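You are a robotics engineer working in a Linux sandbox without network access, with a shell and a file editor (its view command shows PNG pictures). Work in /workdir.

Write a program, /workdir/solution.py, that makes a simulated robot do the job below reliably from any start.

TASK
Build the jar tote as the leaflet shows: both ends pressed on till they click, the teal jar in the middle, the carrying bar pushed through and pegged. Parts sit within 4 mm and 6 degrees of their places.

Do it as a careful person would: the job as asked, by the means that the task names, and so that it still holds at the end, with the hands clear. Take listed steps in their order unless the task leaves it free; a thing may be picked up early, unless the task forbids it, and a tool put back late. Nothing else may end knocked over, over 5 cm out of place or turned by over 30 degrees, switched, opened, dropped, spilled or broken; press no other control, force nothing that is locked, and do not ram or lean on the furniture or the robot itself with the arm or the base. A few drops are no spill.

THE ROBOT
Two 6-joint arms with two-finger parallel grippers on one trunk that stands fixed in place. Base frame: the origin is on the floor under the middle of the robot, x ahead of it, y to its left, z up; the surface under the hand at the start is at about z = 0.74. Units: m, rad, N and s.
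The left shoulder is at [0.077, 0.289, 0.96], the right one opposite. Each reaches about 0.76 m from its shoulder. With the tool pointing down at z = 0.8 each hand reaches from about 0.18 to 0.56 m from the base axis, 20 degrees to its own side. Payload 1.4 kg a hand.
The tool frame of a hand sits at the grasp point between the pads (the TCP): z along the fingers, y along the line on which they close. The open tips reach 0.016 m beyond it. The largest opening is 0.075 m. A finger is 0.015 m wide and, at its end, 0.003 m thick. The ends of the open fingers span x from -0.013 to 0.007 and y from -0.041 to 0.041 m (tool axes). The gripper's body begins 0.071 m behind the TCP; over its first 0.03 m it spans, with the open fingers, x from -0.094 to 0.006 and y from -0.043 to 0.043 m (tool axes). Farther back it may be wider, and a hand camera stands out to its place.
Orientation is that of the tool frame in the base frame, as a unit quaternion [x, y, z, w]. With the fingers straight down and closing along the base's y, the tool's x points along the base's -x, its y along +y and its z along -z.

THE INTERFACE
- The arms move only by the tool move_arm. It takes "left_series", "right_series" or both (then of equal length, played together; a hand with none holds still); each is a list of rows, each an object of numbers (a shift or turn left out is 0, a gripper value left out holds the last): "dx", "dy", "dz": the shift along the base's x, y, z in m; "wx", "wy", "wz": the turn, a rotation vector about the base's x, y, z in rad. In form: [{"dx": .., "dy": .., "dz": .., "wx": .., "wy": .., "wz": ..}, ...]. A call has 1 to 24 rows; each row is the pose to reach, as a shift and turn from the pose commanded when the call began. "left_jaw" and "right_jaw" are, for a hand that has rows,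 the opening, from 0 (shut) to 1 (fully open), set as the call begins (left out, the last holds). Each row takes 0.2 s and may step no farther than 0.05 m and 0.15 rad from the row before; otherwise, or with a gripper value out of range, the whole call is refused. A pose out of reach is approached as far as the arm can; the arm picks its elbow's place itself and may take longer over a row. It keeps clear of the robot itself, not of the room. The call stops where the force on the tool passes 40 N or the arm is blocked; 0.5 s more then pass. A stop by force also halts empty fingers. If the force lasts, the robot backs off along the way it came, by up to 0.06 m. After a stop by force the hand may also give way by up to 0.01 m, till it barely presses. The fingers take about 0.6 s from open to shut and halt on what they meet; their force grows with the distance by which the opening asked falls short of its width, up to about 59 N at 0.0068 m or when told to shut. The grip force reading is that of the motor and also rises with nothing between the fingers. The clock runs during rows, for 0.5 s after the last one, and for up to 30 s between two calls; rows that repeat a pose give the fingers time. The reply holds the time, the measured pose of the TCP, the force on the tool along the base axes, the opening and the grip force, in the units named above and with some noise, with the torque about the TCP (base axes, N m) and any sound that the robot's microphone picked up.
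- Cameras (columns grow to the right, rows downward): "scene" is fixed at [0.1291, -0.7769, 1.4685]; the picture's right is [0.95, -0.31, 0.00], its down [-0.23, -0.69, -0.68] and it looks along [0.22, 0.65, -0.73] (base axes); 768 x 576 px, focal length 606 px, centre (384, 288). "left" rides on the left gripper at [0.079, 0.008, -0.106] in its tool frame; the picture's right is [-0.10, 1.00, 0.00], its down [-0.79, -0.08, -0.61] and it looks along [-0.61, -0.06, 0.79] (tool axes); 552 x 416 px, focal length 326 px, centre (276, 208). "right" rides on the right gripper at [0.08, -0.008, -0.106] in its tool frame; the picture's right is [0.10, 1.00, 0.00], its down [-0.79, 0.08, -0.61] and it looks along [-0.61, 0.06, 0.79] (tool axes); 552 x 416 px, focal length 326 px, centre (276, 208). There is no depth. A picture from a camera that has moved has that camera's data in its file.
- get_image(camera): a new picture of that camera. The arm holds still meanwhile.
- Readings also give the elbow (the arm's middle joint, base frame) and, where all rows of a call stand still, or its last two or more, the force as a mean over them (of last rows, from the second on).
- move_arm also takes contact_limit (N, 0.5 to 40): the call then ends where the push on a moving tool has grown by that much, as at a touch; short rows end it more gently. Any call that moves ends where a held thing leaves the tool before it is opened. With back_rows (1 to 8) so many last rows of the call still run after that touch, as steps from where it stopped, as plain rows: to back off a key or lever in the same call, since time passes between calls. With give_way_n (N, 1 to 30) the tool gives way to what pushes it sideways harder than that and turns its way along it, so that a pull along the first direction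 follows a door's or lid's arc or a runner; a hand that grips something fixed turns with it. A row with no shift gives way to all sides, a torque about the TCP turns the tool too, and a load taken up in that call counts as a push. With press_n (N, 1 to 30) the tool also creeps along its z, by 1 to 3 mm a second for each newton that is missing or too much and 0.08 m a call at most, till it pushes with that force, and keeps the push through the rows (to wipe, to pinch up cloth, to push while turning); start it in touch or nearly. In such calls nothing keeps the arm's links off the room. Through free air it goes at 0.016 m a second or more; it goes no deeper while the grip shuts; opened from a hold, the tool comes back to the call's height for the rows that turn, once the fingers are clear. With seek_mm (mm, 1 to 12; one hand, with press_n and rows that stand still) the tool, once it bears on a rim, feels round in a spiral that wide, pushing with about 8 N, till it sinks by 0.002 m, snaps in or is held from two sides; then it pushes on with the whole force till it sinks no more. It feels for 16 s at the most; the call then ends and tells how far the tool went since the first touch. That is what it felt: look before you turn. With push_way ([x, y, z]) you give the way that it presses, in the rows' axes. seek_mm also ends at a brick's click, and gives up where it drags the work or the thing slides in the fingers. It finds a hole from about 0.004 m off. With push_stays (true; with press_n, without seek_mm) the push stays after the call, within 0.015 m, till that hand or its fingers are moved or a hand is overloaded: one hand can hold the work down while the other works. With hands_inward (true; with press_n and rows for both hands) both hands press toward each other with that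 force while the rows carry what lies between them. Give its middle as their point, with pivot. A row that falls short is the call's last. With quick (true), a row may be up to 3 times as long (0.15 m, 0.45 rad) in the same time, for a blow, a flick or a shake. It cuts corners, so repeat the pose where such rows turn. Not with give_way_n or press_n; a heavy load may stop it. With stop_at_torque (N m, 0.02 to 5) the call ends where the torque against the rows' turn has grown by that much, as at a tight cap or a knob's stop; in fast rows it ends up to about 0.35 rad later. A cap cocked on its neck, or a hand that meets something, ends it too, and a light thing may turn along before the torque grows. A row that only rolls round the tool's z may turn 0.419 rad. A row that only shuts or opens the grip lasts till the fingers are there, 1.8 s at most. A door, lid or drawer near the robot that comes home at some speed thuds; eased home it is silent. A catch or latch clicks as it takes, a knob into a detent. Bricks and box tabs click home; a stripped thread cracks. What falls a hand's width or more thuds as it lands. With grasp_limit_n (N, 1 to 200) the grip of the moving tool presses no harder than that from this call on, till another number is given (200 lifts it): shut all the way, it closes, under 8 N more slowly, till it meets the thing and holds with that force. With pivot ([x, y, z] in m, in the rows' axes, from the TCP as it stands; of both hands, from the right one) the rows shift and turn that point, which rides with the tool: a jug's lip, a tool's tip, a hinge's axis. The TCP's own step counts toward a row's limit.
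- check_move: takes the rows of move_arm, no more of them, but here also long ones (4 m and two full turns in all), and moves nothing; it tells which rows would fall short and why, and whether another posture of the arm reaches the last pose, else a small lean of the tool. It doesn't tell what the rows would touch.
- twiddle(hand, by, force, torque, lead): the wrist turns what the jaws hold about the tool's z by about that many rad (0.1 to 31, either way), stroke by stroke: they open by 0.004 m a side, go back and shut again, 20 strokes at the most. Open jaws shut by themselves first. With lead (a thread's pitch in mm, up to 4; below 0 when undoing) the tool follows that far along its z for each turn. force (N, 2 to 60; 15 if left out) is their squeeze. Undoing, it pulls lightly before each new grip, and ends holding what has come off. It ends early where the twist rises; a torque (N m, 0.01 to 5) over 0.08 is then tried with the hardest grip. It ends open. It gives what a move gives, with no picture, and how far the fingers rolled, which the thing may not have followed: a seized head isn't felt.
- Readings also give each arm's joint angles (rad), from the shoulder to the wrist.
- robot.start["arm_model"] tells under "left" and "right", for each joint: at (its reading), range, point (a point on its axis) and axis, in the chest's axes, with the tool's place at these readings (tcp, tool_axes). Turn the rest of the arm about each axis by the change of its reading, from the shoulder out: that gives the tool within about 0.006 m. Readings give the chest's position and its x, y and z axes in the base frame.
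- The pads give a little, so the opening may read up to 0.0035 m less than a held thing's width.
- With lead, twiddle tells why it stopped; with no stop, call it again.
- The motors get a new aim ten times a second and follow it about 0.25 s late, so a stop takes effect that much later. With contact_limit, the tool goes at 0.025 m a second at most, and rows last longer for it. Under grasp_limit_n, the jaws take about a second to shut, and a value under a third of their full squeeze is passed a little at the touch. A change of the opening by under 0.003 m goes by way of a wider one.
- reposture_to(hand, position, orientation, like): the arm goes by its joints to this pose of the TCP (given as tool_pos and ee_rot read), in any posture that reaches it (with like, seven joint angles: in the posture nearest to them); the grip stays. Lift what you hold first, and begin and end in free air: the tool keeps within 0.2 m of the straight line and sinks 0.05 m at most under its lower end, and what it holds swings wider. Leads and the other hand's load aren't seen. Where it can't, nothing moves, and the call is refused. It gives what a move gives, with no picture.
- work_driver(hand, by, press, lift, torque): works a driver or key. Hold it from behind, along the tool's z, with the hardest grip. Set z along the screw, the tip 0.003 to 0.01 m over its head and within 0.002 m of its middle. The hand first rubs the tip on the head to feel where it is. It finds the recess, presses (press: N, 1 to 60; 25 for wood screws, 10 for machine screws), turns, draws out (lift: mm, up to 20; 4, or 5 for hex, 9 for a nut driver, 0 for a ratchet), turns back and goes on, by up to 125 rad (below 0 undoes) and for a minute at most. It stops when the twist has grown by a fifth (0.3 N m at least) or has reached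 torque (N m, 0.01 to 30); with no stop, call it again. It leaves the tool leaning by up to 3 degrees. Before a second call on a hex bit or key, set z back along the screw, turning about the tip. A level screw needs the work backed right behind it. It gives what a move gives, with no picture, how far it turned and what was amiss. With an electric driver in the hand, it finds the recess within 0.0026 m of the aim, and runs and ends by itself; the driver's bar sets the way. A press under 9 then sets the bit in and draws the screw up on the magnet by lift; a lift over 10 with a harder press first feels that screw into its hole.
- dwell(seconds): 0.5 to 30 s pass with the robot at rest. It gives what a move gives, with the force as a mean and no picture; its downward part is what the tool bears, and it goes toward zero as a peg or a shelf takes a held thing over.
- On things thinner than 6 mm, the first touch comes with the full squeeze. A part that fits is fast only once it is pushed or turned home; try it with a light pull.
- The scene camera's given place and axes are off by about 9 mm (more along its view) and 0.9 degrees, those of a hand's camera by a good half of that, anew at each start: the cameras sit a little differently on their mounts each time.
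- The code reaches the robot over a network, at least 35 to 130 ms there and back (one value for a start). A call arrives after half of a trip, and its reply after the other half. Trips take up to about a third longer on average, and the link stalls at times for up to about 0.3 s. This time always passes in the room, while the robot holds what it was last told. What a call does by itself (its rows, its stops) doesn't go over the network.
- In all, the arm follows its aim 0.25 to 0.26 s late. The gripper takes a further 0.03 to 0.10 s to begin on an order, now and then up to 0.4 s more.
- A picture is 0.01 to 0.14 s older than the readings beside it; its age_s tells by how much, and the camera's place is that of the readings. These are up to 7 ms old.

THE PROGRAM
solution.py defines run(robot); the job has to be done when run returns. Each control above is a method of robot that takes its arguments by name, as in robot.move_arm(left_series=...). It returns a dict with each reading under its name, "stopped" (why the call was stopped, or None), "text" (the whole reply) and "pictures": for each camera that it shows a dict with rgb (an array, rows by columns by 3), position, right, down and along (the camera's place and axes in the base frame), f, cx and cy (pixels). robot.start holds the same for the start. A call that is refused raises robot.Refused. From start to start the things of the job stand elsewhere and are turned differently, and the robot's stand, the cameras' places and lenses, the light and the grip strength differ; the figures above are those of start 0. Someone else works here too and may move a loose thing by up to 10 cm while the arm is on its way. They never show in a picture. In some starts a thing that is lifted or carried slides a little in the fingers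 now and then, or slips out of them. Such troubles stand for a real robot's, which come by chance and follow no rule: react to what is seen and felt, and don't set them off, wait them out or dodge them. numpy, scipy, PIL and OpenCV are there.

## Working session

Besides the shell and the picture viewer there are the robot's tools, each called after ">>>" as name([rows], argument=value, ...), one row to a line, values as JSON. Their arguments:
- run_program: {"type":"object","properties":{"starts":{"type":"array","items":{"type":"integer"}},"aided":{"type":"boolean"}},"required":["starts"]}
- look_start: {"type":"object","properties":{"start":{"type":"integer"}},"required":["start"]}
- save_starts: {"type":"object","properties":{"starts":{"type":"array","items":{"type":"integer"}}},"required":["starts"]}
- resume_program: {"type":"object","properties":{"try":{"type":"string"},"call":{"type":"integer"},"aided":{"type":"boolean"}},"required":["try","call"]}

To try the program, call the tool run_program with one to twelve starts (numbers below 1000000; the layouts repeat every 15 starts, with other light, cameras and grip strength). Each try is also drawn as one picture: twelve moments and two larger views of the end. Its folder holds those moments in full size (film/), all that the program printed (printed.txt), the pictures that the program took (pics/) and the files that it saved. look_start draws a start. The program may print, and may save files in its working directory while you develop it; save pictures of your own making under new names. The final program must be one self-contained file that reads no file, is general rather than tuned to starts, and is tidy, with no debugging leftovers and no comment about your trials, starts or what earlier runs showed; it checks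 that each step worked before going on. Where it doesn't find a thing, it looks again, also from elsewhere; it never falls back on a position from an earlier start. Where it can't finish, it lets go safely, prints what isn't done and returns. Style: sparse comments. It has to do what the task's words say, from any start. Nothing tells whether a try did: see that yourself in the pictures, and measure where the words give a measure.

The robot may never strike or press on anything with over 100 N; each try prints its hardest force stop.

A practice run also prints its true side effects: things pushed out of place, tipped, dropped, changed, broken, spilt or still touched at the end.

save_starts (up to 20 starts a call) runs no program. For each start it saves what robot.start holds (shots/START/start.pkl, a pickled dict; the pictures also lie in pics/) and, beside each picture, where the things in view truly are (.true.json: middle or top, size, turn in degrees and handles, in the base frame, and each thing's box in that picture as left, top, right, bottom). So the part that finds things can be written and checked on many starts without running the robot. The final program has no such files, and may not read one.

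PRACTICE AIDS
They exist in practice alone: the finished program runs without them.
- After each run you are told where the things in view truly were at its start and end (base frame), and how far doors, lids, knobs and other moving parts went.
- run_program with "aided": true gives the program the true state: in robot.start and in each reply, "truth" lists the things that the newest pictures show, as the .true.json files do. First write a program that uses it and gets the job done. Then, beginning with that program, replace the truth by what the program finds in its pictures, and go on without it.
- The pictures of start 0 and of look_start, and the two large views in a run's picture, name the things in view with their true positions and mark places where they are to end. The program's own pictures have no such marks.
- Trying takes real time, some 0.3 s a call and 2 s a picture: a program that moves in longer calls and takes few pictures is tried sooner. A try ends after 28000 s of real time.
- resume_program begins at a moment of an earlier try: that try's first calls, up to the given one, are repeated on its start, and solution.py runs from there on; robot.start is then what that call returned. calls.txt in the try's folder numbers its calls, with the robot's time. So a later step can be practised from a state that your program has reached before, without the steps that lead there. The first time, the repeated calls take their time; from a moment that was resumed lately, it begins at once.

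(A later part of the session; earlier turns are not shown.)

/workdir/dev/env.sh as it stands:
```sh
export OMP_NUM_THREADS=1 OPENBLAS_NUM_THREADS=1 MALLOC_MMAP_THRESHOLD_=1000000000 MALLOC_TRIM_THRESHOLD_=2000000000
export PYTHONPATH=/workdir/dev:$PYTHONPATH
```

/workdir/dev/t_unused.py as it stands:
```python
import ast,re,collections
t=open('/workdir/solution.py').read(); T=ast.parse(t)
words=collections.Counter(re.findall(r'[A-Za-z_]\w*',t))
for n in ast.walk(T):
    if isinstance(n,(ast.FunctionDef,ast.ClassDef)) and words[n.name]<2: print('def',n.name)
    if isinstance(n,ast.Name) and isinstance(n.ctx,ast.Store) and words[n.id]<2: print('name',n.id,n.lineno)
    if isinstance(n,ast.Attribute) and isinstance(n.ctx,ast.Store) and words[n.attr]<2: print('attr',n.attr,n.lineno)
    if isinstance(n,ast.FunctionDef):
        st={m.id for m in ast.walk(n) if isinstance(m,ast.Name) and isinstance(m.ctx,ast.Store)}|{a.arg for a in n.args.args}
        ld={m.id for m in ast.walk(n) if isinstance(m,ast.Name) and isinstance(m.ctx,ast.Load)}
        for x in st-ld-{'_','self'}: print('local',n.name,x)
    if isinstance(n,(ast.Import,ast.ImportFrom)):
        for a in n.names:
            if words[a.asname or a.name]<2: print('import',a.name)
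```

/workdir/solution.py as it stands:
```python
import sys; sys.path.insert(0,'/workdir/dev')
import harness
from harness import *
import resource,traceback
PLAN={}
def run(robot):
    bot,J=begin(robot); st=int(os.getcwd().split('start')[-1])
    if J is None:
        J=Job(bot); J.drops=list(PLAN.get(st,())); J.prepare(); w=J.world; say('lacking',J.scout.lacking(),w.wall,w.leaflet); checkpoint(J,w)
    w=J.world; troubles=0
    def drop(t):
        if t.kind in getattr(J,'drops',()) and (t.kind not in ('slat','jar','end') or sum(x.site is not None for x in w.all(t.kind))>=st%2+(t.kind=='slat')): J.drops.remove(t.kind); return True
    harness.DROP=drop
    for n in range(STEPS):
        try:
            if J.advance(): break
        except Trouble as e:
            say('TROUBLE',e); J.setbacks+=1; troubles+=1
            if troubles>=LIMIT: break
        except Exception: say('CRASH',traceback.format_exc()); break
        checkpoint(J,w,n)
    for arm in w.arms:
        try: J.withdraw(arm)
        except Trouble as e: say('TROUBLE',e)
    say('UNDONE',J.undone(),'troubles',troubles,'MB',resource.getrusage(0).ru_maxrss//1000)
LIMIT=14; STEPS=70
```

View /workdir/dev/m1.png

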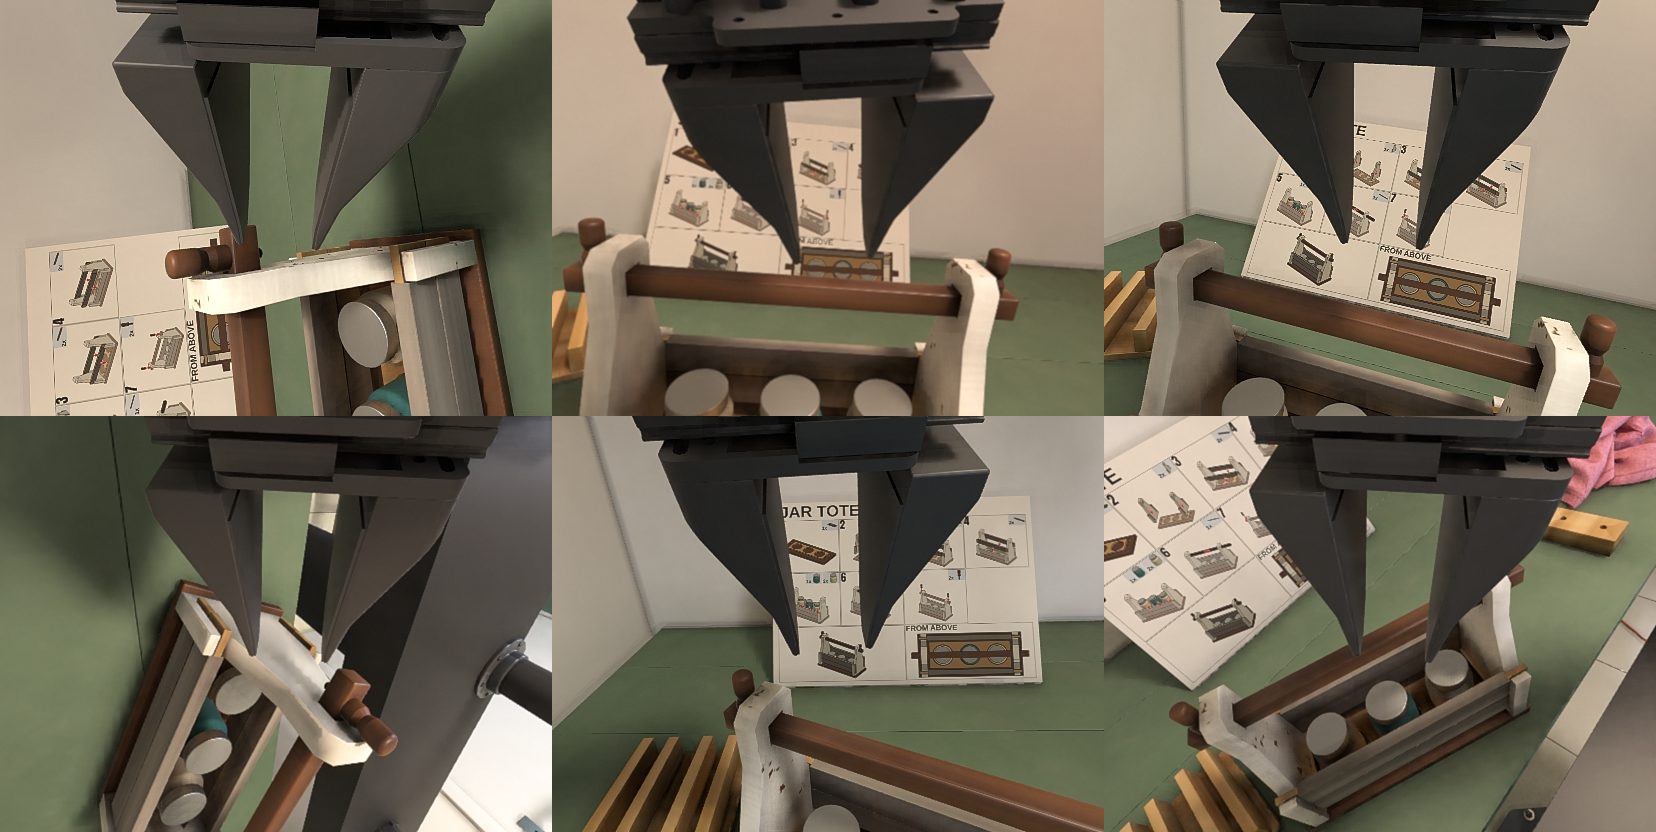

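>>> run_program(starts=[270,271,272,273,274,275,276,277,278,279,280,281], aided=true)

```text
start 270: the program ran to its end; ended at 914 s after 440 calls; force stops 0; side effects: none; picture: runs/044_start270/film.png
truly, at the start (base frame, m): tote floor middle [0.384, -0.024, 0.751], turned -91.0 degrees; turned peg middle [0.24, -0.507, 0.766], turned 113.0 degrees; turned peg middle [0.31, -0.492, 0.766], turned 152.0 degrees; side slat middle [0.481, -0.038, 0.754], turned -93.0 degrees; side slat middle [0.293, 0.004, 0.754], turned -90.0 degrees; side slat middle [0.237, 0.205, 0.754], turned -94.0 degrees; side slat middle [0.396, 0.268, 0.754], turned 96.0 degrees; painted jar middle [0.447, -0.324, 0.77], turned -41.0 degrees; painted jar middle [0.257, -0.313, 0.77], turned 3.0 degrees; painted jar middle [0.33, -0.315, 0.77], turned -101.0 degrees; carrying bar middle [0.402, -0.235, 0.748], turned -5.0 degrees; tote end middle [0.519, 0.258, 0.833], turned -99.0 degrees; tote end middle [0.508, 0.189, 0.833], turned -99.0 degrees; peg block middle [0.295, -0.405, 0.754], turned -90.0 degrees; slotted stand middle [0.513, 0.224, 0.758], turned -99.0 degrees
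truly, at the end (base frame, m): tote floor middle [0.383, -0.024, 0.751], turned -91.0 degrees; turned peg middle [0.386, 0.107, 0.91], turned -26.0 degrees; turned peg middle [0.383, -0.156, 0.91], turned -145.0 degrees; side slat middle [0.426, -0.025, 0.808], turned -91.0 degrees; side slat middle [0.34, -0.024, 0.78], turned -91.0 degrees; side slat middle [0.426, -0.025, 0.78], turned -91.0 degrees; side slat middle [0.34, -0.024, 0.808], turned 89.0 degrees; painted jar middle [0.385, 0.044, 0.782], turned 93.0 degrees; painted jar middle [0.382, -0.024, 0.782], turned -32.0 degrees; painted jar middle [0.383, -0.092, 0.782], turned 46.0 degrees; carrying bar middle [0.384, -0.025, 0.897], turned -91.0 degrees; tote end middle [0.385, 0.091, 0.838], turned -90.0 degrees; tote end middle [0.382, -0.139, 0.838], turned -91.0 degrees; peg block middle [0.295, -0.405, 0.754], turned -90.0 degrees; small pink t-shirt middle [0.372, -0.606, 0.766]
440 UNDONE [] troubles 0 MB 155

start 271: the program ran to its end; ended at 918 s after 462 calls; force stops 0; side effects: none; picture: runs/044_start271/film.png
truly, at the start (base frame, m): tote floor middle [0.439, -0.076, 0.751], turned -82.0 degrees; turned peg middle [0.328, -0.275, 0.766], turned 73.0 degrees; turned peg middle [0.282, -0.466, 0.766], turned -100.0 degrees; side slat middle [0.576, -0.059, 0.754], turned -89.0 degrees; side slat middle [0.62, -0.039, 0.754], turned -92.0 degrees; side slat middle [0.294, 0.154, 0.754], turned 87.0 degrees; side slat middle [0.353, 0.271, 0.754], turned 94.0 degrees; painted jar middle [0.592, -0.336, 0.77], turned 25.0 degrees; painted jar middle [0.329, -0.33, 0.77], turned 2.0 degrees; painted jar middle [0.484, -0.337, 0.77], turned 36.0 degrees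; carrying bar middle [0.463, -0.24, 0.748], turned 1.0 degrees; tote end middle [0.517, 0.255, 0.833], turned -53.0 degrees; tote end middle [0.559, 0.199, 0.833], turned -53.0 degrees; peg block middle [0.345, -0.405, 0.754], turned -90.0 degrees; small pink t-shirt middle [0.422, -0.606, 0.766]; slotted stand middle [0.538, 0.227, 0.758], turned -53.0 degrees
truly, at the end (base frame, m): tote floor middle [0.44, -0.076, 0.751], turned -82.0 degrees; turned peg middle [0.422, 0.053, 0.91], turned 83.0 degrees; turned peg middle [0.457, -0.206, 0.91], turned 84.0 degrees; side slat middle [0.482, -0.069, 0.78], turned -82.0 degrees; side slat middle [0.482, -0.069, 0.808], turned -82.0 degrees; side slat middle [0.397, -0.081, 0.78], turned 98.0 degrees; side slat middle [0.396, -0.081, 0.808], turned -82.0 degrees; painted jar middle [0.448, -0.144, 0.782], turned -117.0 degrees; painted jar middle [0.44, -0.077, 0.782], turned 82.0 degrees; carrying bar middle [0.44, -0.077, 0.897], turned -82.0 degrees; tote end middle [0.455, -0.19, 0.838], turned -82.0 degrees; tote end middle [0.424, 0.038, 0.838], turned -82.0 degrees; peg block middle [0.345, -0.405, 0.754], turned -90.0 degrees; small pink t-shirt middle [0.422, -0.606, 0.766]; slotted stand middle [0.537, 0.228, 0.758], turned -53.0 degrees
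462 UNDONE [] troubles 0 MB 158

start 272: the program ran to its end; ended at 1055 s after 508 calls; force stops 0; side effects: none; picture: runs/044_start272/film.png
truly, at the start (base frame, m): tote floor middle [0.411, -0.065, 0.751], turned -98.0 degrees; turned peg middle [0.264, -0.322, 0.766], turned 137.0 degrees; turned peg middle [0.299, -0.486, 0.766], turned 41.0 degrees; side slat middle [0.526, -0.049, 0.754], turned -81.0 degrees; side slat middle [0.597, -0.046, 0.754], turned -86.0 degrees; side slat middle [0.279, 0.177, 0.754], turned -92.0 degrees; side slat middle [0.421, 0.22, 0.754], turned -83.0 degrees; painted jar middle [0.506, -0.341, 0.77], turned 32.0 degrees; painted jar middle [0.321, -0.298, 0.77], turned 6.0 degrees; painted jar middle [0.421, -0.304, 0.77], turned -2.0 degrees; carrying bar middle [0.464, -0.24, 0.748], turned 0.0 degrees; tote end middle [0.53, 0.246, 0.833], turned -72.0 degrees; tote end middle [0.552, 0.179, 0.833], turned -72.0 degrees; peg block middle [0.345, -0.405, 0.754], turned -90.0 degrees; slotted stand middle [0.541, 0.213, 0.758], turned -72.0 degrees
truly, at the end (base frame, m): tote floor middle [0.411, -0.065, 0.751], turned -98.0 degrees; turned peg middle [0.428, 0.065, 0.91], turned 117.0 degrees; turned peg middle [0.393, -0.195, 0.91], turned 93.0 degrees; side slat middle [0.453, -0.071, 0.78], turned -98.0 degrees; side slat middle [0.453, -0.071, 0.808], turned -98.0 degrees; side slat middle [0.368, -0.059, 0.78], turned -98.0 degrees; side slat middle [0.368, -0.06, 0.808], turned -98.0 degrees; painted jar middle [0.419, 0.003, 0.782], turned -177.0 degrees; painted jar middle [0.41, -0.064, 0.782], turned -42.0 degrees; painted jar middle [0.402, -0.132, 0.782], turned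 -174.0 degrees; carrying bar middle [0.41, -0.065, 0.897], turned -97.0 degrees; tote end middle [0.426, 0.049, 0.838], turned -98.0 degrees; tote end middle [0.396, -0.179, 0.838], turned -97.0 degrees; peg block middle [0.345, -0.405, 0.754], turned -90.0 degrees; small pink t-shirt middle [0.422, -0.606, 0.766]; slotted stand middle [0.541, 0.213, 0.758], turned -72.0 degrees
257 TROUBLE the teal jar is not where it was
316 TROUBLE the right arm was stopped: stopped in row 10 (right hand): the held thing left the tool; t
508 UNDONE [] troubles 2 MB 216

start 273: the program ran to its end; ended at 1121 s after 551 calls; force stops 0; side effects: none; picture: runs/044_start273/film.png
truly, at the start (base frame, m): tote floor middle [0.454, -0.069, 0.751], turned -87.0 degrees; turned peg middle [0.329, -0.458, 0.766], turned 49.0 degrees; turned peg middle [0.348, -0.393, 0.772], turned 9.0 degrees; side slat middle [0.555, -0.078, 0.754], turned -86.0 degrees; side slat middle [0.599, -0.042, 0.754], turned -87.0 degrees; side slat middle [0.326, 0.135, 0.754], turned 102.0 degrees; side slat middle [0.532, 0.343, 0.754], turned -14.0 degrees; painted jar middle [0.561, -0.305, 0.77], turned 49.0 degrees; painted jar middle [0.331, -0.308, 0.77], turned -32.0 degrees; painted jar middle [0.445, -0.321, 0.77], turned 31.0 degrees; carrying bar middle [0.418, -0.243, 0.748], turned 1.0 degrees; tote end middle [0.555, 0.226, 0.833], turned -107.0 degrees; tote end middle [0.534, 0.16, 0.833], turned -107.0 degrees; peg block middle [0.322, -0.397, 0.754], turned -81.0 degrees; slotted stand middle [0.545, 0.193, 0.758], turned -107.0 degrees; leaflet middle [0.741, -0.157, 0.873], turned -87.0 degrees
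truly, at the end (base frame, m): tote floor middle [0.454, -0.069, 0.751], turned -87.0 degrees; turned peg middle [0.448, 0.063, 0.91], turned -112.0 degrees; turned peg middle [0.46, -0.199, 0.91], turned 61.0 degrees; side slat middle [0.497, -0.066, 0.78], turned -87.0 degrees; side slat middle [0.498, -0.066, 0.808], turned -87.0 degrees; side slat middle [0.411, -0.07, 0.78], turned 93.0 degrees; side slat middle [0.411, -0.07, 0.808], turned -87.0 degrees; painted jar middle [0.453, -0.069, 0.782], turned -27.0 degrees; carrying bar middle [0.454, -0.068, 0.897], turned 93.0 degrees; tote end middle [0.448, 0.046, 0.838], turned -87.0 degrees; tote end middle [0.46, -0.183, 0.838], turned -87.0 degrees; peg block middle [0.321, -0.396, 0.754], turned -80.0 degrees; small pink t-shirt middle [0.422, -0.606, 0.766]
551 UNDONE [] troubles 0 MB 160

start 274: the program ran to its end; ended at 913 s after 457 calls; force stops 0; side effects: none; picture: runs/044_start274/film.png
truly, at the start (base frame, m): tote floor middle [0.384, 0.016, 0.751], turned -128.0 degrees; turned peg middle [0.266, -0.309, 0.766], turned 137.0 degrees; turned peg middle [0.273, -0.195, 0.766], turned 57.0 degrees; side slat middle [0.551, 0.039, 0.754], turned -83.0 degrees; side slat middle [0.596, 0.052, 0.754], turned -90.0 degrees; side slat middle [0.301, 0.316, 0.754], turned -82.0 degrees; side slat middle [0.417, 0.303, 0.754], turned -93.0 degrees; painted jar middle [0.51, -0.255, 0.77], turned -29.0 degrees; painted jar middle [0.327, -0.214, 0.77], turned -10.0 degrees; painted jar middle [0.406, -0.233, 0.77], turned -2.0 degrees; carrying bar middle [0.45, -0.146, 0.748], turned -1.0 degrees; tote end middle [0.521, 0.389, 0.833], turned -92.0 degrees; tote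 end middle [0.519, 0.319, 0.833], turned -92.0 degrees; peg block middle [0.345, -0.305, 0.754], turned -90.0 degrees; slotted stand middle [0.52, 0.354, 0.758], turned -92.0 degrees; leaflet middle [0.744, 0.058, 0.873], turned -89.0 degrees
truly, at the end (base frame, m): tote floor middle [0.384, 0.015, 0.751], turned -128.0 degrees; turned peg middle [0.302, -0.088, 0.91], turned -103.0 degrees; turned peg middle [0.465, 0.119, 0.91], turned 161.0 degrees; side slat middle [0.418, -0.011, 0.808], turned -128.0 degrees; side slat middle [0.35, 0.043, 0.808], turned -128.0 degrees; side slat middle [0.35, 0.042, 0.78], turned -128.0 degrees; side slat middle [0.417, -0.01, 0.78], turned -128.0 degrees; painted jar middle [0.426, 0.069, 0.782], turned 104.0 degrees; painted jar middle [0.383, 0.014, 0.782], turned 152.0 degrees; painted jar middle [0.341, -0.039, 0.782], turned 76.0 degrees; carrying bar middle [0.384, 0.015, 0.897], turned -128.0 degrees; tote end middle [0.454, 0.106, 0.838], turned -128.0 degrees; tote end middle [0.313, -0.075, 0.838], turned -128.0 degrees; small pink t-shirt middle [0.422, -0.506, 0.766]; peg block middle [0.345, -0.305, 0.754], turned -90.0 degrees; slotted stand middle [0.52, 0.353, 0.758], turned -92.0 degrees
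457 UNDONE [] troubles 0 MB 223

start 275: the program ran to its end; ended at 1035 s after 494 calls; force stops 0; side effects: none; picture: runs/044_start275/film.png
truly, at the start (base frame, m): tote floor middle [0.443, 0.0, 0.751], turned 85.0 degrees; turned peg middle [0.26, -0.102, 0.766], turned -31.0 degrees; turned peg middle [0.326, -0.102, 0.766], turned -88.0 degrees; side slat middle [0.547, -0.019, 0.754], turned -91.0 degrees; side slat middle [0.593, 0.04, 0.754], turned -86.0 degrees; side slat middle [0.32, 0.291, 0.754], turned -90.0 degrees; side slat middle [0.354, 0.331, 0.754], turned 92.0 degrees; painted jar middle [0.517, -0.261, 0.77], turned 152.0 degrees; painted jar middle [0.317, -0.278, 0.77], turned 114.0 degrees; painted jar middle [0.43, -0.247, 0.77], turned -84.0 degrees; carrying bar middle [0.477, -0.174, 0.748], turned -2.0 degrees; tote end middle [0.503, 0.318, 0.833], turned -102.0 degrees; tote end middle [0.488, 0.25, 0.833], turned -102.0 degrees; slotted stand middle [0.496, 0.284, 0.758], turned -102.0 degrees; peg block middle [0.345, -0.355, 0.754], turned -90.0 degrees
truly, at the end (base frame, m): tote floor middle [0.442, 0.0, 0.751], turned 85.0 degrees; turned peg middle [0.428, -0.131, 0.91], turned -36.0 degrees; turned peg middle [0.456, 0.131, 0.91], turned -89.0 degrees; side slat middle [0.399, 0.004, 0.808], turned -95.0 degrees; side slat middle [0.485, -0.004, 0.808], turned -96.0 degrees; side slat middle [0.4, 0.004, 0.78], turned 85.0 degrees; painted jar middle [0.434, -0.068, 0.782], turned -27.0 degrees; painted jar middle [0.443, 0.001, 0.782], turned 149.0 degrees; painted jar middle [0.449, 0.068, 0.782], turned 6.0 degrees; carrying bar middle [0.442, 0.0, 0.897], turned -96.0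 degrees; tote end middle [0.431, -0.114, 0.838], turned 85.0 degrees; tote end middle [0.453, 0.115, 0.838], turned -96.0 degrees; peg block middle [0.345, -0.355, 0.754], turned -90.0 degrees; small pink t-shirt middle [0.422, -0.556, 0.766]; slotted stand middle [0.496, 0.284, 0.758], turned -102.0 degrees
217 TROUBLE the slat does not sit well
494 UNDONE [] troubles 1 MB 157

start 276: the program ran to its end; ended at 897 s after 460 calls; force stops 0; side effects: none; picture: runs/044_start276/film.png
truly, at the start (base frame, m): tote floor middle [0.411, -0.039, 0.751], turned -88.0 degrees; turned peg middle [0.303, -0.434, 0.772], turned -88.0 degrees; turned peg middle [0.276, -0.116, 0.766], turned -175.0 degrees; side slat middle [0.515, -0.064, 0.754], turned -88.0 degrees; side slat middle [0.585, -0.037, 0.754], turned -94.0 degrees; side slat middle [0.292, 0.061, 0.754], turned -82.0 degrees; side slat middle [0.431, 0.275, 0.754], turned 103.0 degrees; painted jar middle [0.524, -0.344, 0.77], turned 28.0 degrees; painted jar middle [0.297, -0.328, 0.77], turned 0.0 degrees; painted jar middle [0.388, -0.311, 0.77], turned 3.0 degrees; carrying bar middle [0.436, -0.241, 0.748], turned 1.0 degrees; tote end middle [0.579, 0.259, 0.833], turned -102.0 degrees; tote end middle [0.564, 0.19, 0.833], turned -102.0 degrees; slotted stand middle [0.572, 0.225, 0.758], turned -102.0 degrees; peg block middle [0.321, -0.41, 0.754], turned -103.0 degrees
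truly, at the end (base frame, m): tote floor middle [0.41, -0.039, 0.751], turned -88.0 degrees; turned peg middle [0.415, -0.172, 0.91], turned -38.0 degrees; turned peg middle [0.405, 0.091, 0.91], turned 164.0 degrees; side slat middle [0.453, -0.037, 0.808], turned -88.0 degrees; side slat middle [0.453, -0.038, 0.78], turned -88.0 degrees; side slat middle [0.367, -0.04, 0.808], turned 92.0 degrees; painted jar middle [0.407, 0.03, 0.782], turned -155.0 degrees; painted jar middle [0.41, -0.041, 0.782], turned 39.0 degrees; painted jar middle [0.413, -0.107, 0.782], turned -165.0 degrees; carrying bar middle [0.41, -0.041, 0.897], turned -88.0 degrees; tote end middle [0.406, 0.076, 0.838], turned -88.0 degrees; tote end middle [0.414, -0.154, 0.838], turned -88.0 degrees; peg block middle [0.321, -0.41, 0.754], turned -103.0 degrees; small pink t-shirt middle [0.422, -0.606, 0.766]; slotted stand middle [0.572, 0.225, 0.758], turned -102.0 degrees
460 UNDONE [] troubles 0 MB 161

start 277: the program ran to its end; ended at 890 s after 433 calls; force stops 0; side effects: none; picture: runs/044_start277/film.png
truly, at the start (base frame, m): tote floor middle [0.368, 0.015, 0.751], turned -88.0 degrees; turned peg middle [0.39, -0.306, 0.766], turned 72.0 degrees; turned peg middle [0.213, -0.256, 0.766], turned 147.0 degrees; side slat middle [0.591, -0.016, 0.754], turned -82.0 degrees; side slat middle [0.527, 0.064, 0.754], turned -83.0 degrees; side slat middle [0.246, 0.156, 0.754], turned -94.0 degrees; side slat middle [0.305, 0.392, 0.754], turned 98.0 degrees; painted jar middle [0.535, -0.219, 0.77], turned 97.0 degrees; painted jar middle [0.28, -0.214, 0.77], turned -10.0 degrees; painted jar middle [0.444, -0.239, 0.77], turned -130.0 degrees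; carrying bar middle [0.398, -0.147, 0.748], turned 0.0 degrees; tote end middle [0.427, 0.333, 0.833], turned -79.0 degrees; tote end middle [0.441, 0.264, 0.833], turned -79.0 degrees; slotted stand middle [0.434, 0.299, 0.758], turned -79.0 degrees; peg block middle [0.295, -0.305, 0.754], turned -90.0 degrees; leaflet middle [0.729, 0.033, 0.873], turned -90.0 degrees
truly, at the end (base frame, m): tote floor middle [0.368, 0.015, 0.751], turned -88.0 degrees; turned peg middle [0.363, 0.146, 0.91], turned 46.0 degrees; turned peg middle [0.371, -0.117, 0.91], turned 45.0 degrees; side slat middle [0.411, 0.016, 0.808], turned -88.0 degrees; side slat middle [0.325, 0.013, 0.808], turned -88.0 degrees; side slat middle [0.325, 0.013, 0.78], turned -88.0 degrees; side slat middle [0.411, 0.017, 0.78], turned -88.0 degrees; painted jar middle [0.369, -0.053, 0.782], turned -78.0 degrees; painted jar middle [0.369, 0.015, 0.782], turned -52.0 degrees; painted jar middle [0.365, 0.082, 0.782], turned -9.0 degrees; carrying bar middle [0.368, 0.014, 0.897], turned -88.0 degrees; tote end middle [0.364, 0.13, 0.838], turned 92.0 degrees; tote end middle [0.372, -0.1, 0.838], turned -88.0 degrees; small pink t-shirt middle [0.372, -0.506, 0.766]; slotted stand middle [0.434, 0.299, 0.758], turned -79.0 degrees; peg block middle [0.295, -0.305, 0.754], turned -90.0 degrees
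433 UNDONE [] troubles 0 MB 151

start 278: the program ran to its end; ended at 963 s after 468 calls; force stops 0; side effects: none; picture: runs/044_start278/film.png
truly, at the start (base frame, m): tote floor middle [0.434, -0.069, 0.751], turned -87.0 degrees; turned peg middle [0.262, -0.386, 0.766], turned 23.0 degrees; turned peg middle [0.313, -0.175, 0.766], turned 57.0 degrees; side slat middle [0.542, -0.076, 0.754], turned 90.0 degrees; side slat middle [0.605, -0.067, 0.754], turned -87.0 degrees; side slat middle [0.276, 0.215, 0.754], turned -89.0 degrees; side slat middle [0.5, 0.33, 0.754], turned -177.0 degrees; painted jar middle [0.508, -0.329, 0.77], turned 102.0 degrees; painted jar middle [0.285, -0.311, 0.77], turned -35.0 degrees; painted jar middle [0.37, -0.313, 0.77], turned -27.0 degrees; carrying bar middle [0.45, -0.245, 0.748], turned 0.0 degrees; tote end middle [0.531, 0.201, 0.833], turned -106.0 degrees; tote end middle [0.512, 0.134, 0.833], turned -106.0 degrees; small pink t-shirt middle [0.422, -0.606, 0.766]; peg block middle [0.345, -0.405, 0.754], turned -90.0 degrees; slotted stand middle [0.521, 0.168, 0.758], turned -106.0 degrees
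truly, at the end (base frame, m): tote floor middle [0.433, -0.069, 0.751], turned -87.0 degrees; turned peg middle [0.44, -0.201, 0.91], turned -156.0 degrees; turned peg middle [0.428, 0.061, 0.91], turned 28.0 degrees; side slat middle [0.476, -0.067, 0.78], turned 93.0 degrees; side slat middle [0.476, -0.067, 0.808], turned -87.0 degrees; side slat middle [0.39, -0.071, 0.78], turned -87.0 degrees; side slat middle [0.39, -0.071, 0.808], turned 93.0 degrees; painted jar middle [0.429, 0.0, 0.782], turned -133.0 degrees; painted jar middle [0.434, -0.069, 0.782], turned -53.0 degrees; painted jar middle [0.435, -0.136, 0.782], turned 176.0 degrees; carrying bar middle [0.434, -0.07, 0.897], turned -87.0 degrees; tote end middle [0.428, 0.046, 0.838], turned -88.0 degrees; tote end middle [0.439, -0.184, 0.838], turned -87.0 degrees; peg block middle [0.345, -0.405, 0.754], turned -90.0 degrees; small pink t-shirt middle [0.422, -0.606, 0.766]; slotted stand middle [0.52, 0.165, 0.758], turned -106.0 degrees
468 UNDONE [] troubles 0 MB 157

start 279: the program ran to its end; ended at 1043 s after 510 calls; force stops 0; side effects: none; picture: runs/044_start279/film.png
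truly, at the start (base frame, m): tote floor middle [0.425, -0.077, 0.751], turned -125.0 degrees; turned peg middle [0.326, -0.49, 0.766], turned 66.0 degrees; turned peg middle [0.485, -0.491, 0.766], turned -12.0 degrees; side slat middle [0.514, 0.097, 0.754], turned 3.0 degrees; side slat middle [0.595, -0.083, 0.754], turned -80.0 degrees; side slat middle [0.404, 0.278, 0.754], turned 83.0 degrees; side slat middle [0.324, 0.222, 0.754], turned -94.0 degrees; painted jar middle [0.562, -0.339, 0.77], turned 12.0 degrees; painted jar middle [0.333, -0.335, 0.77], turned 10.0 degrees; painted jar middle [0.453, -0.31, 0.77], turned 18.0 degrees; carrying bar middle [0.454, -0.244, 0.748], turned -1.0 degrees; tote end middle [0.535, 0.275, 0.833], turned -69.0 degrees; tote end middle [0.56, 0.209, 0.833], turned -69.0 degrees; peg block middle [0.345, -0.405, 0.754], turned -90.0 degrees; slotted stand middle [0.547, 0.242, 0.758], turned -69.0 degrees; small pink t-shirt middle [0.422, -0.606, 0.766]
truly, at the end (base frame, m): tote floor middle [0.425, -0.077, 0.751], turned -125.0 degrees; turned peg middle [0.5, 0.031, 0.91], turned 120.0 degrees; turned peg middle [0.35, -0.185, 0.91], turned 136.0 degrees; side slat middle [0.461, -0.101, 0.808], turned 55.0 degrees; side slat middle [0.46, -0.101, 0.78], turned -125.0 degrees; side slat middle [0.39, -0.051, 0.808], turned -125.0 degrees; side slat middle [0.391, -0.052, 0.78], turned -125.0 degrees; painted jar middle [0.386, -0.131, 0.782], turned -179.0 degrees; painted jar middle [0.425, -0.076, 0.782], turned 50.0 degrees; painted jar middle [0.465, -0.022, 0.782], turned 105.0 degrees; carrying bar middle [0.425, -0.077, 0.897], turned 55.0 degrees; tote end middle [0.359, -0.171, 0.838], turned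 -125.0 degrees; tote end middle [0.491, 0.017, 0.838], turned -125.0 degrees; peg block middle [0.345, -0.405, 0.754], turned -90.0 degrees; small pink t-shirt middle [0.422, -0.606, 0.766]; slotted stand middle [0.547, 0.242, 0.758], turned -69.0 degrees
510 UNDONE [] troubles 0 MB 226

start 280: the program ran to its end; ended at 884 s after 450 calls; force stops 0; side effects: none; picture: runs/044_start280/film.png
truly, at the start (base frame, m): tote floor middle [0.422, -0.079, 0.751], turned -91.0 degrees; turned peg middle [0.296, -0.146, 0.766], turned 76.0 degrees; turned peg middle [0.299, -0.476, 0.766], turned -126.0 degrees; side slat middle [0.552, -0.05, 0.754], turned 93.0 degrees; side slat middle [0.616, -0.087, 0.754], turned -95.0 degrees; side slat middle [0.287, 0.134, 0.754], turned -93.0 degrees; side slat middle [0.354, 0.225, 0.754], turned -87.0 degrees; painted jar middle [0.57, -0.322, 0.77], turned 25.0 degrees; painted jar middle [0.34, -0.313, 0.77], turned 63.0 degrees; painted jar middle [0.452, -0.367, 0.77], turned -31.0 degrees; carrying bar middle [0.505, -0.246, 0.748], turned 1.0 degrees; tote end middle [0.524, 0.238, 0.833], turned -62.0 degrees; tote end middle [0.557, 0.176, 0.833], turned -62.0 degrees; peg block middle [0.345, -0.405, 0.754], turned -90.0 degrees; slotted stand middle [0.54, 0.207, 0.758], turned -62.0 degrees
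truly, at the end (base frame, m): tote floor middle [0.422, -0.08, 0.751], turned -91.0 degrees; turned peg middle [0.424, 0.051, 0.91], turned 58.0 degrees; turned peg middle [0.419, -0.212, 0.91], turned -69.0 degrees; side slat middle [0.379, -0.079, 0.808], turned 89.0 degrees; side slat middle [0.465, -0.08, 0.808], turned -91.0 degrees; side slat middle [0.465, -0.08, 0.78], turned -91.0 degrees; side slat middle [0.379, -0.079, 0.78], turned -90.0 degrees; painted jar middle [0.423, -0.011, 0.782], turned 58.0 degrees; painted jar middle [0.422, -0.08, 0.782], turned 72.0 degrees; painted jar middle [0.42, -0.147, 0.782], turned 177.0 degrees; carrying bar middle [0.422, -0.081, 0.897], turned -91.0 degrees; tote end middle [0.421, -0.195, 0.838], turned -90.0 degrees; tote end middle [0.423, 0.035, 0.838], turned -90.0 degrees; peg block middle [0.345, -0.405, 0.754], turned -90.0 degrees; small pink t-shirt middle [0.422, -0.606, 0.766]; slotted stand middle [0.539, 0.208, 0.758], turned -62.0 degrees
224 TROUBLE the teal jar is not where it was
450 UNDONE [] troubles 1 MB 158

start 281: the program ran to its end; ended at 891 s after 431 calls; force stops 0; side effects: none; picture: runs/044_start281/film.png
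truly, at the start (base frame, m): tote floor middle [0.401, 0.033, 0.751], turned -97.0 degrees; turned peg middle [0.248, -0.145, 0.766], turned 28.0 degrees; turned peg middle [0.233, -0.411, 0.766], turned 166.0 degrees; side slat middle [0.414, -0.141, 0.754], turned 0.0 degrees; side slat middle [0.562, 0.055, 0.754], turned -79.0 degrees; side slat middle [0.382, 0.306, 0.754], turned 111.0 degrees; side slat middle [0.253, 0.121, 0.754], turned -85.0 degrees; painted jar middle [0.44, -0.263, 0.77], turned -113.0 degrees; painted jar middle [0.249, -0.286, 0.77], turned 173.0 degrees; painted jar middle [0.347, -0.263, 0.77], turned -135.0 degrees; carrying bar middle [0.4, -0.195, 0.748], turned 0.0 degrees; tote end middle [0.518, 0.308, 0.833], turned -84.0 degrees; tote end middle [0.525, 0.238, 0.833], turned -84.0 degrees; peg block middle [0.295, -0.355, 0.754], turned -90.0 degrees; slotted stand middle [0.521, 0.273, 0.758], turned -84.0 degrees; leaflet middle [0.713, -0.032, 0.873], turned -91.0 degrees
truly, at the end (base frame, m): tote floor middle [0.4, 0.033, 0.751], turned -97.0 degrees; turned peg middle [0.416, 0.162, 0.91], turned 30.0 degrees; turned peg middle [0.384, -0.099, 0.91], turned -24.0 degrees; side slat middle [0.357, 0.038, 0.808], turned 83.0 degrees; side slat middle [0.443, 0.027, 0.808], turned -97.0 degrees; side slat middle [0.443, 0.028, 0.78], turned 83.0 degrees; side slat middle [0.358, 0.039, 0.78], turned -97.0 degrees; painted jar middle [0.407, 0.099, 0.782], turned 31.0 degrees; painted jar middle [0.4, 0.031, 0.782], turned 119.0 degrees; painted jar middle [0.391, -0.036, 0.782], turned 51.0 degrees; carrying bar middle [0.4, 0.031, 0.897], turned -97.0 degrees; tote end middle [0.414, 0.147, 0.838], turned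 -97.0 degrees; tote end middle [0.386, -0.081, 0.838], turned -97.0 degrees; peg block middle [0.295, -0.355, 0.754], turned -90.0 degrees; small pink t-shirt middle [0.372, -0.556, 0.766]; slotted stand middle [0.521, 0.273, 0.758], turned -84.0 degrees
431 UNDONE [] troubles 0 MB 157
```

```bash
cd /workdir; . dev/env.sh; cat dev/t_c2.py | head -30; grep -n -B22 -A22 "TROUBLE" runs/044_start275/live.txt | cut -c1-200; grep -h ">>" runs/044_*/live.txt | grep -v "snap\|thud" | cut -c1-200 | head -30
```

```text
from t_c import *
for run in sys.argv[1:]:
    tr={}
    LL=list(looks(run))
    for L in LL[-3:]:
        n={}
        for t in L['truth']: n.setdefault(t['name'],[]).append(t)
        for k in n:
            if len(n[k])>=len(tr.get(k,[])): tr[k]=n[k]
    f=tr['tote floor'][0]; F=L['eye']@[t for t in L['things'] if t[0]=='floor'][0][2]; R=F[:3,:3]
    print(run,'yaw',f['yaw'],np.degrees(yaw_of(R[:,0])).round(1))
    for k in ('tote end','carrying bar','turned peg'):
        for t in tr[k]: print('   ',k,((np.array(t['centre'])-f['centre'])@R*1e3).round(1),t['yaw'],t['tilt'],t['size'])
    if len(tr['turned peg'])==2: print('    apart',norm(np.subtract(*[t['centre'] for t in tr['turned peg']]))*500)
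190-[197 t411 c53] look left flo+*0.93/0.7/548 bar+0.84/0.6/57 sla+*0.98/0.9/160
191-[197 t411 c53]    high [[-0.3, -1.3, -1.2], [-0.3, -1.1, -0.2]] tilt [-0.3  0.3 -0.1] sd 0.34  F [-0.1  0.3  0.8]
192-[198 t414 c53]    near [[-0.5, -0.5, -0.8], [-0.4, -0.3, 0.2]] tilt [-0.   0.3 -0.1] sd 0.68  F [ 7.6 -4.8 -0.1]
193-[199 t414 c53] look left flo+*0.91/0.7/562 bar+0.82/0.6/30 sla+*0.96/0.9/159
194-[199 t414 c53]    seen [[-0.2, -0.6, -1.0], [-0.1, -0.6, -0.1]] tilt [-0.2  0.2  0. ] sd 0.31  F [ 7.6 -4.8 -0.1]
195-[200 t417 c53]    in [[-0.6, 0.3, -2.0], [-0.6, 1.3, -2.0]] tilt [ 0.2  0.  -0.3] sd 0.72  F [1.  1.1 1.2]
196-[201 t417 c54] look left flo+*0.90/0.7/560 bar?0.79/0.1/20 sla+*0.91/0.9/159
197-[201 t417 c54]    seen [[-0.6, 0.4, -2.0], [-0.6, 1.4, -1.9]] tilt [ 0.1  0.  -0.3] sd 0.31  F [1.  1.1 1.2]
198-[204 t429 c54]    in [[-1.2, -0.2, 0.3], [-1.2, -0.2, 1.5]] tilt [0.1 0.3 0. ] sd 1.07  F [ 1.4 -0.7 -0.4]
199-[205 t429 c55]    wide slat 0.79 145 -> 0.93 136 [ 0.1 -4.7 -0.4  3.3  0.5  1.1]
200-[205 t429 c55] look left flo+*0.85/0.6/517 bar+0.79/0.4/26 sla+*0.93/0.9/136
201-[205 t429 c55]    seen [[-4.4, -0.4, -8.4], [-4.0, 0.4, 4.5]] tilt [ 1.4  3.4 -0.2] sd 0.59  F [ 1.4 -0.7 -0.4]
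202-[206 t434 c55]    in [[-2.1, -0.2, 5.0], [-2.1, 0.4, 6.6]] tilt [ 0.1  0.4 -0.2] sd 0.86  F [-1.3  2.2  2.3]
203-[207 t434 c56] look left flo+*0.90/0.5/387 bar+0.85/0.4/26 sla+*0.94/0.8/110
204-[207 t434 c56]    seen [[-2.2, 0.4, 5.4], [-2.2, 0.6, 7.5]] tilt [ 0.3  0.6 -0. ] sd 0.47  F [-1.3  2.2  2.3]
205-[211 t440 c56]    wide slat 0.88 107 -> 1.01 175 [ 0.6  2.3 -3.6  0.4  0.8  1.2]
206-[211 t440 c56] look left flo+*0.91/0.7/530 bar+0.86/0.6/50 sla+*1.01/0.9/175
207-[211 t440 c58] watch 195 [0.69 0.72 0.75 0.75]
208-[214 t450 c58] look left flo+*0.90/0.9/482 sla+*0.87/0.9/199
209-[214 t450 c60] watch 81 [0.58 0.6  0.61 0.61]
210-[217 t460 c60] look right flo+*0.92/0.8/443 sla+*0.91/0.9/127
211-[217 t460 c60] left [ 0.3  0.4 10.9  0.6 -3.5  0.2] 0 True
212:[217 t460 c60] TROUBLE the slat does not sit well
213-[217 t460 c60] == checkpoint 11
214-[217 t460 c60] holes 4 [ 0. -0.  1.]
215-[217 t460 c61] plan upper slat 1.773 left [-60.   0.  14.] [ 0.17  0.   -0.98] tip 0
216-[222 t478 c62] look left flo+0.90/0.6/521 bar+0.84/0.5/53 sla+*1.01/0.9/179
217-[222 t478 c62] confirm [0.38 0.56 0.4 ]
218-[224 t481 c62] look left flo+0.91/0.7/533 bar+0.86/0.6/44 sla+*0.97/0.9/165
219-[224 t481 c62] confirm [ 0.22  0.05 -0.41]
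220-[226 t485 c62] at grasp [ 0.6  0.2  0.8  0.1 -0.2  0. ]
221-[227 t487 c62] width 0.0108
222-[229 t490 c63] look left flo+0.93/0.6/536 bar+0.87/0.6/70 sla+*0.98/0.8/163
223-[229 t490 c63] hold [ 0.2 -0.   1.1  0.3  0.2 -0.1]
224-[229 t490 c63] == checkpoint 12
225-[229 t490 c63] holes 4 [ 0. -0.  1.]
226-[231 t493 c64] look left flo+*0.93/0.7/547 bar+0.87/0.6/54 sla+*0.96/0.8/161
227-[231 t493 c64]    hover [[-0.8, -1.7, -4.5], [-0.8, -1.6, -4.5]] tilt [-0.5  0.  -0. ] sd 0.39  F [-2.7  2.6  0.3]
228-[233 t496 c64] look left flo+*0.93/0.7/551 bar+0.86/0.6/52 sla+*0.97/0.8/162
229-[233 t496 c64]    high [[-0.1, -1.2, -0.8], [0.0, -0.7, -0.1]] tilt [-0.1  0.2 -0.1] sd 0.34  F [ 5.4 -2.1  0.4]
230-[234 t498 c64]    near [[0.1, -0.3, 0.5], [0.1, -0.2, 1.1]] tilt [-0.2  0.2 -0. ] sd 0.62  F [ 2.2 -0.6  1. ]
231-[235 t498 c65] look left flo+*0.91/0.7/563 bar+0.82/0.6/30 sla+*0.97/0.8/162
232-[235 t498 c65]    seen [[0.3, -0.6, 0.8], [0.3, -0.5, 1.1]] tilt [-0.2  0.1 -0. ] sd 0.31  F [ 2.2 -0.6  1. ]
233-[236 t501 c65]    in [[-1.3, 0.8, -2.4], [-1.3, 1.5, -2.1]] tilt [ 0.2  0.1 -0.2] sd 0.70  F [-3.4  2.7  0.3]
234-[237 t501 c66] look left flo+*0.88/0.6/569 bar+0.77/0.5/20 sla+*0.89/0.8/162
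[316 t654 c88]    >> stopped in row 10 (right hand): the held thing left the tool; the commanded pose is now the measured one {'stopped in row 10 (right hand)': 'the held thing left the tool; the comm
```

```bash
cd /workdir/dev; . ./env.sh; python t_c2.py 044_start27{0,1,2,3,4,5,6,7,8,9} 044_start28{0,1} 2>&1 | grep -v "tote end" | cut -c1-90 | head -70; cat footer.py; python build.py final; cd ..; python dev/t_unused.py; awk 'length>130' solution.py; wc solution.py
```

```text
044_start270 yaw -91.0 -90.8
    carrying bar [  1.1   0.9 146. ] -91.0 0 [0.294, 0.016, 0.016]
    turned peg [-130.9    1.   159.1] -26.0 0 [0.014, 0.014, 0.053]
    turned peg [132.1   1.8 158.9] -145.0 0 [0.014, 0.014, 0.053]
    apart 131.50855485480784
044_start271 yaw -82.0 -82.3
    carrying bar [  1.   -0.3 146. ] -82.0 0 [0.294, 0.016, 0.016]
    turned peg [-130.2   -0.7  159. ] 83.0 0 [0.014, 0.014, 0.053]
    turned peg [131.2  -0.7 159. ] 84.0 0 [0.014, 0.014, 0.053]
    apart 130.6770829181613
044_start272 yaw -98.0 -97.5
    carrying bar [  0.1  -1.1 146. ] -97.0 0 [0.294, 0.016, 0.016]
    turned peg [-131.1   -0.2  159. ] 117.0 0 [0.014, 0.014, 0.053]
    turned peg [131.2  -1.1 159. ] 93.0 0 [0.014, 0.014, 0.053]
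    apart 131.17259622344906
044_start273 yaw -87.0 -87.2
    carrying bar [ -1.1  -0.  146. ] 93.0 0 [0.294, 0.016, 0.016]
    turned peg [-132.2    0.4  158.9] -112.0 0 [0.014, 0.014, 0.053]
    turned peg [130.   -0.6 159.1] 61.0 0 [0.014, 0.014, 0.053]
    apart 131.13733259449805
044_start274 yaw -128.0 -128.0
    carrying bar [ -0.   -0.1 146. ] -128.0 0 [0.294, 0.016, 0.016]
    turned peg [131.6  -1.2 159. ] -103.0 0 [0.014, 0.014, 0.053]
    turned peg [-131.9   -0.4  159. ] 161.0 0 [0.014, 0.014, 0.053]
    apart 131.73647938213622
044_start275 yaw 85.0 -95.7
    carrying bar [  0.1   0.  146. ] -96.0 0 [0.294, 0.016, 0.016]
    turned peg [131.9  -0.9 158.9] -36.0 0 [0.014, 0.014, 0.053]
    turned peg [-131.6    1.   159.1] -89.0 0 [0.014, 0.014, 0.053]
    apart 131.74596768022923
044_start276 yaw -88.0 -88.5
    carrying bar [  2.2   0.  146. ] -88.0 0 [0.294, 0.016, 0.016]
    turned peg [133.3   1.6 158.8] -38.0 0 [0.014, 0.014, 0.053]
    turned peg [-129.9   -1.5  159.2] 164.0 0 [0.014, 0.014, 0.053]
    apart 131.5950227022284
044_start277 yaw -88.0 -88.2
    carrying bar [  1.2  -0.1 146. ] -88.0 0 [0.294, 0.016, 0.016]
    turned peg [-130.9   -1.   159.2] 46.0 0 [0.014, 0.014, 0.053]
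    turned peg [132.2  -1.1 158.8] 45.0 0 [0.014, 0.014, 0.053]
    apart 131.56082243586044
044_start278 yaw -87.0 -87.6
    carrying bar [  1.1   0.9 146. ] -87.0 0 [0.294, 0.016, 0.016]
    turned peg [132.2   1.4 159. ] -156.0 0 [0.014, 0.014, 0.053]
    turned peg [-130.     0.4  159. ] 28.0 0 [0.014, 0.014, 0.053]
    apart 131.13733259449805
044_start279 yaw -125.0 -125.1
    carrying bar [  0.   0. 146.] 55.0 0 [0.294, 0.016, 0.016]
    turned peg [-131.4   -0.7  159. ] 120.0 0 [0.014, 0.014, 0.053]
    turned peg [131.5   0.7 159. ] 136.0 0 [0.014, 0.014, 0.053]
    apart 131.48764200486676
044_start280 yaw -91.0 -90.5
    carrying bar [  1.1   0.  146. ] -91.0 0 [0.294, 0.016, 0.016]
    turned peg [-130.9    0.8  159.1] 58.0 0 [0.014, 0.014, 0.053]
    turned peg [132.1  -1.8 158.9] -69.0 0 [0.014, 0.014, 0.053]
    apart 131.52376211164278
044_start281 yaw -97.0 -96.8
    carrying bar [  2.    0.2 146. ] -97.0 0 [0.294, 0.016, 0.016]
    turned peg [-129.9    0.5  159.1] 30.0 0 [0.014, 0.014, 0.053]
    turned peg [133.   -0.2 158.9] -24.0 0 [0.014, 0.014, 0.053]
    apart 131.4771843324917
def run(robot):
    job = Job(robot)
    job.work()
    undone = job.undone()
    print("Not done: " + ", ".join(undone) if undone else "The tote is built.")
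2665 lines
  2665  16598 137230 solution.py
```

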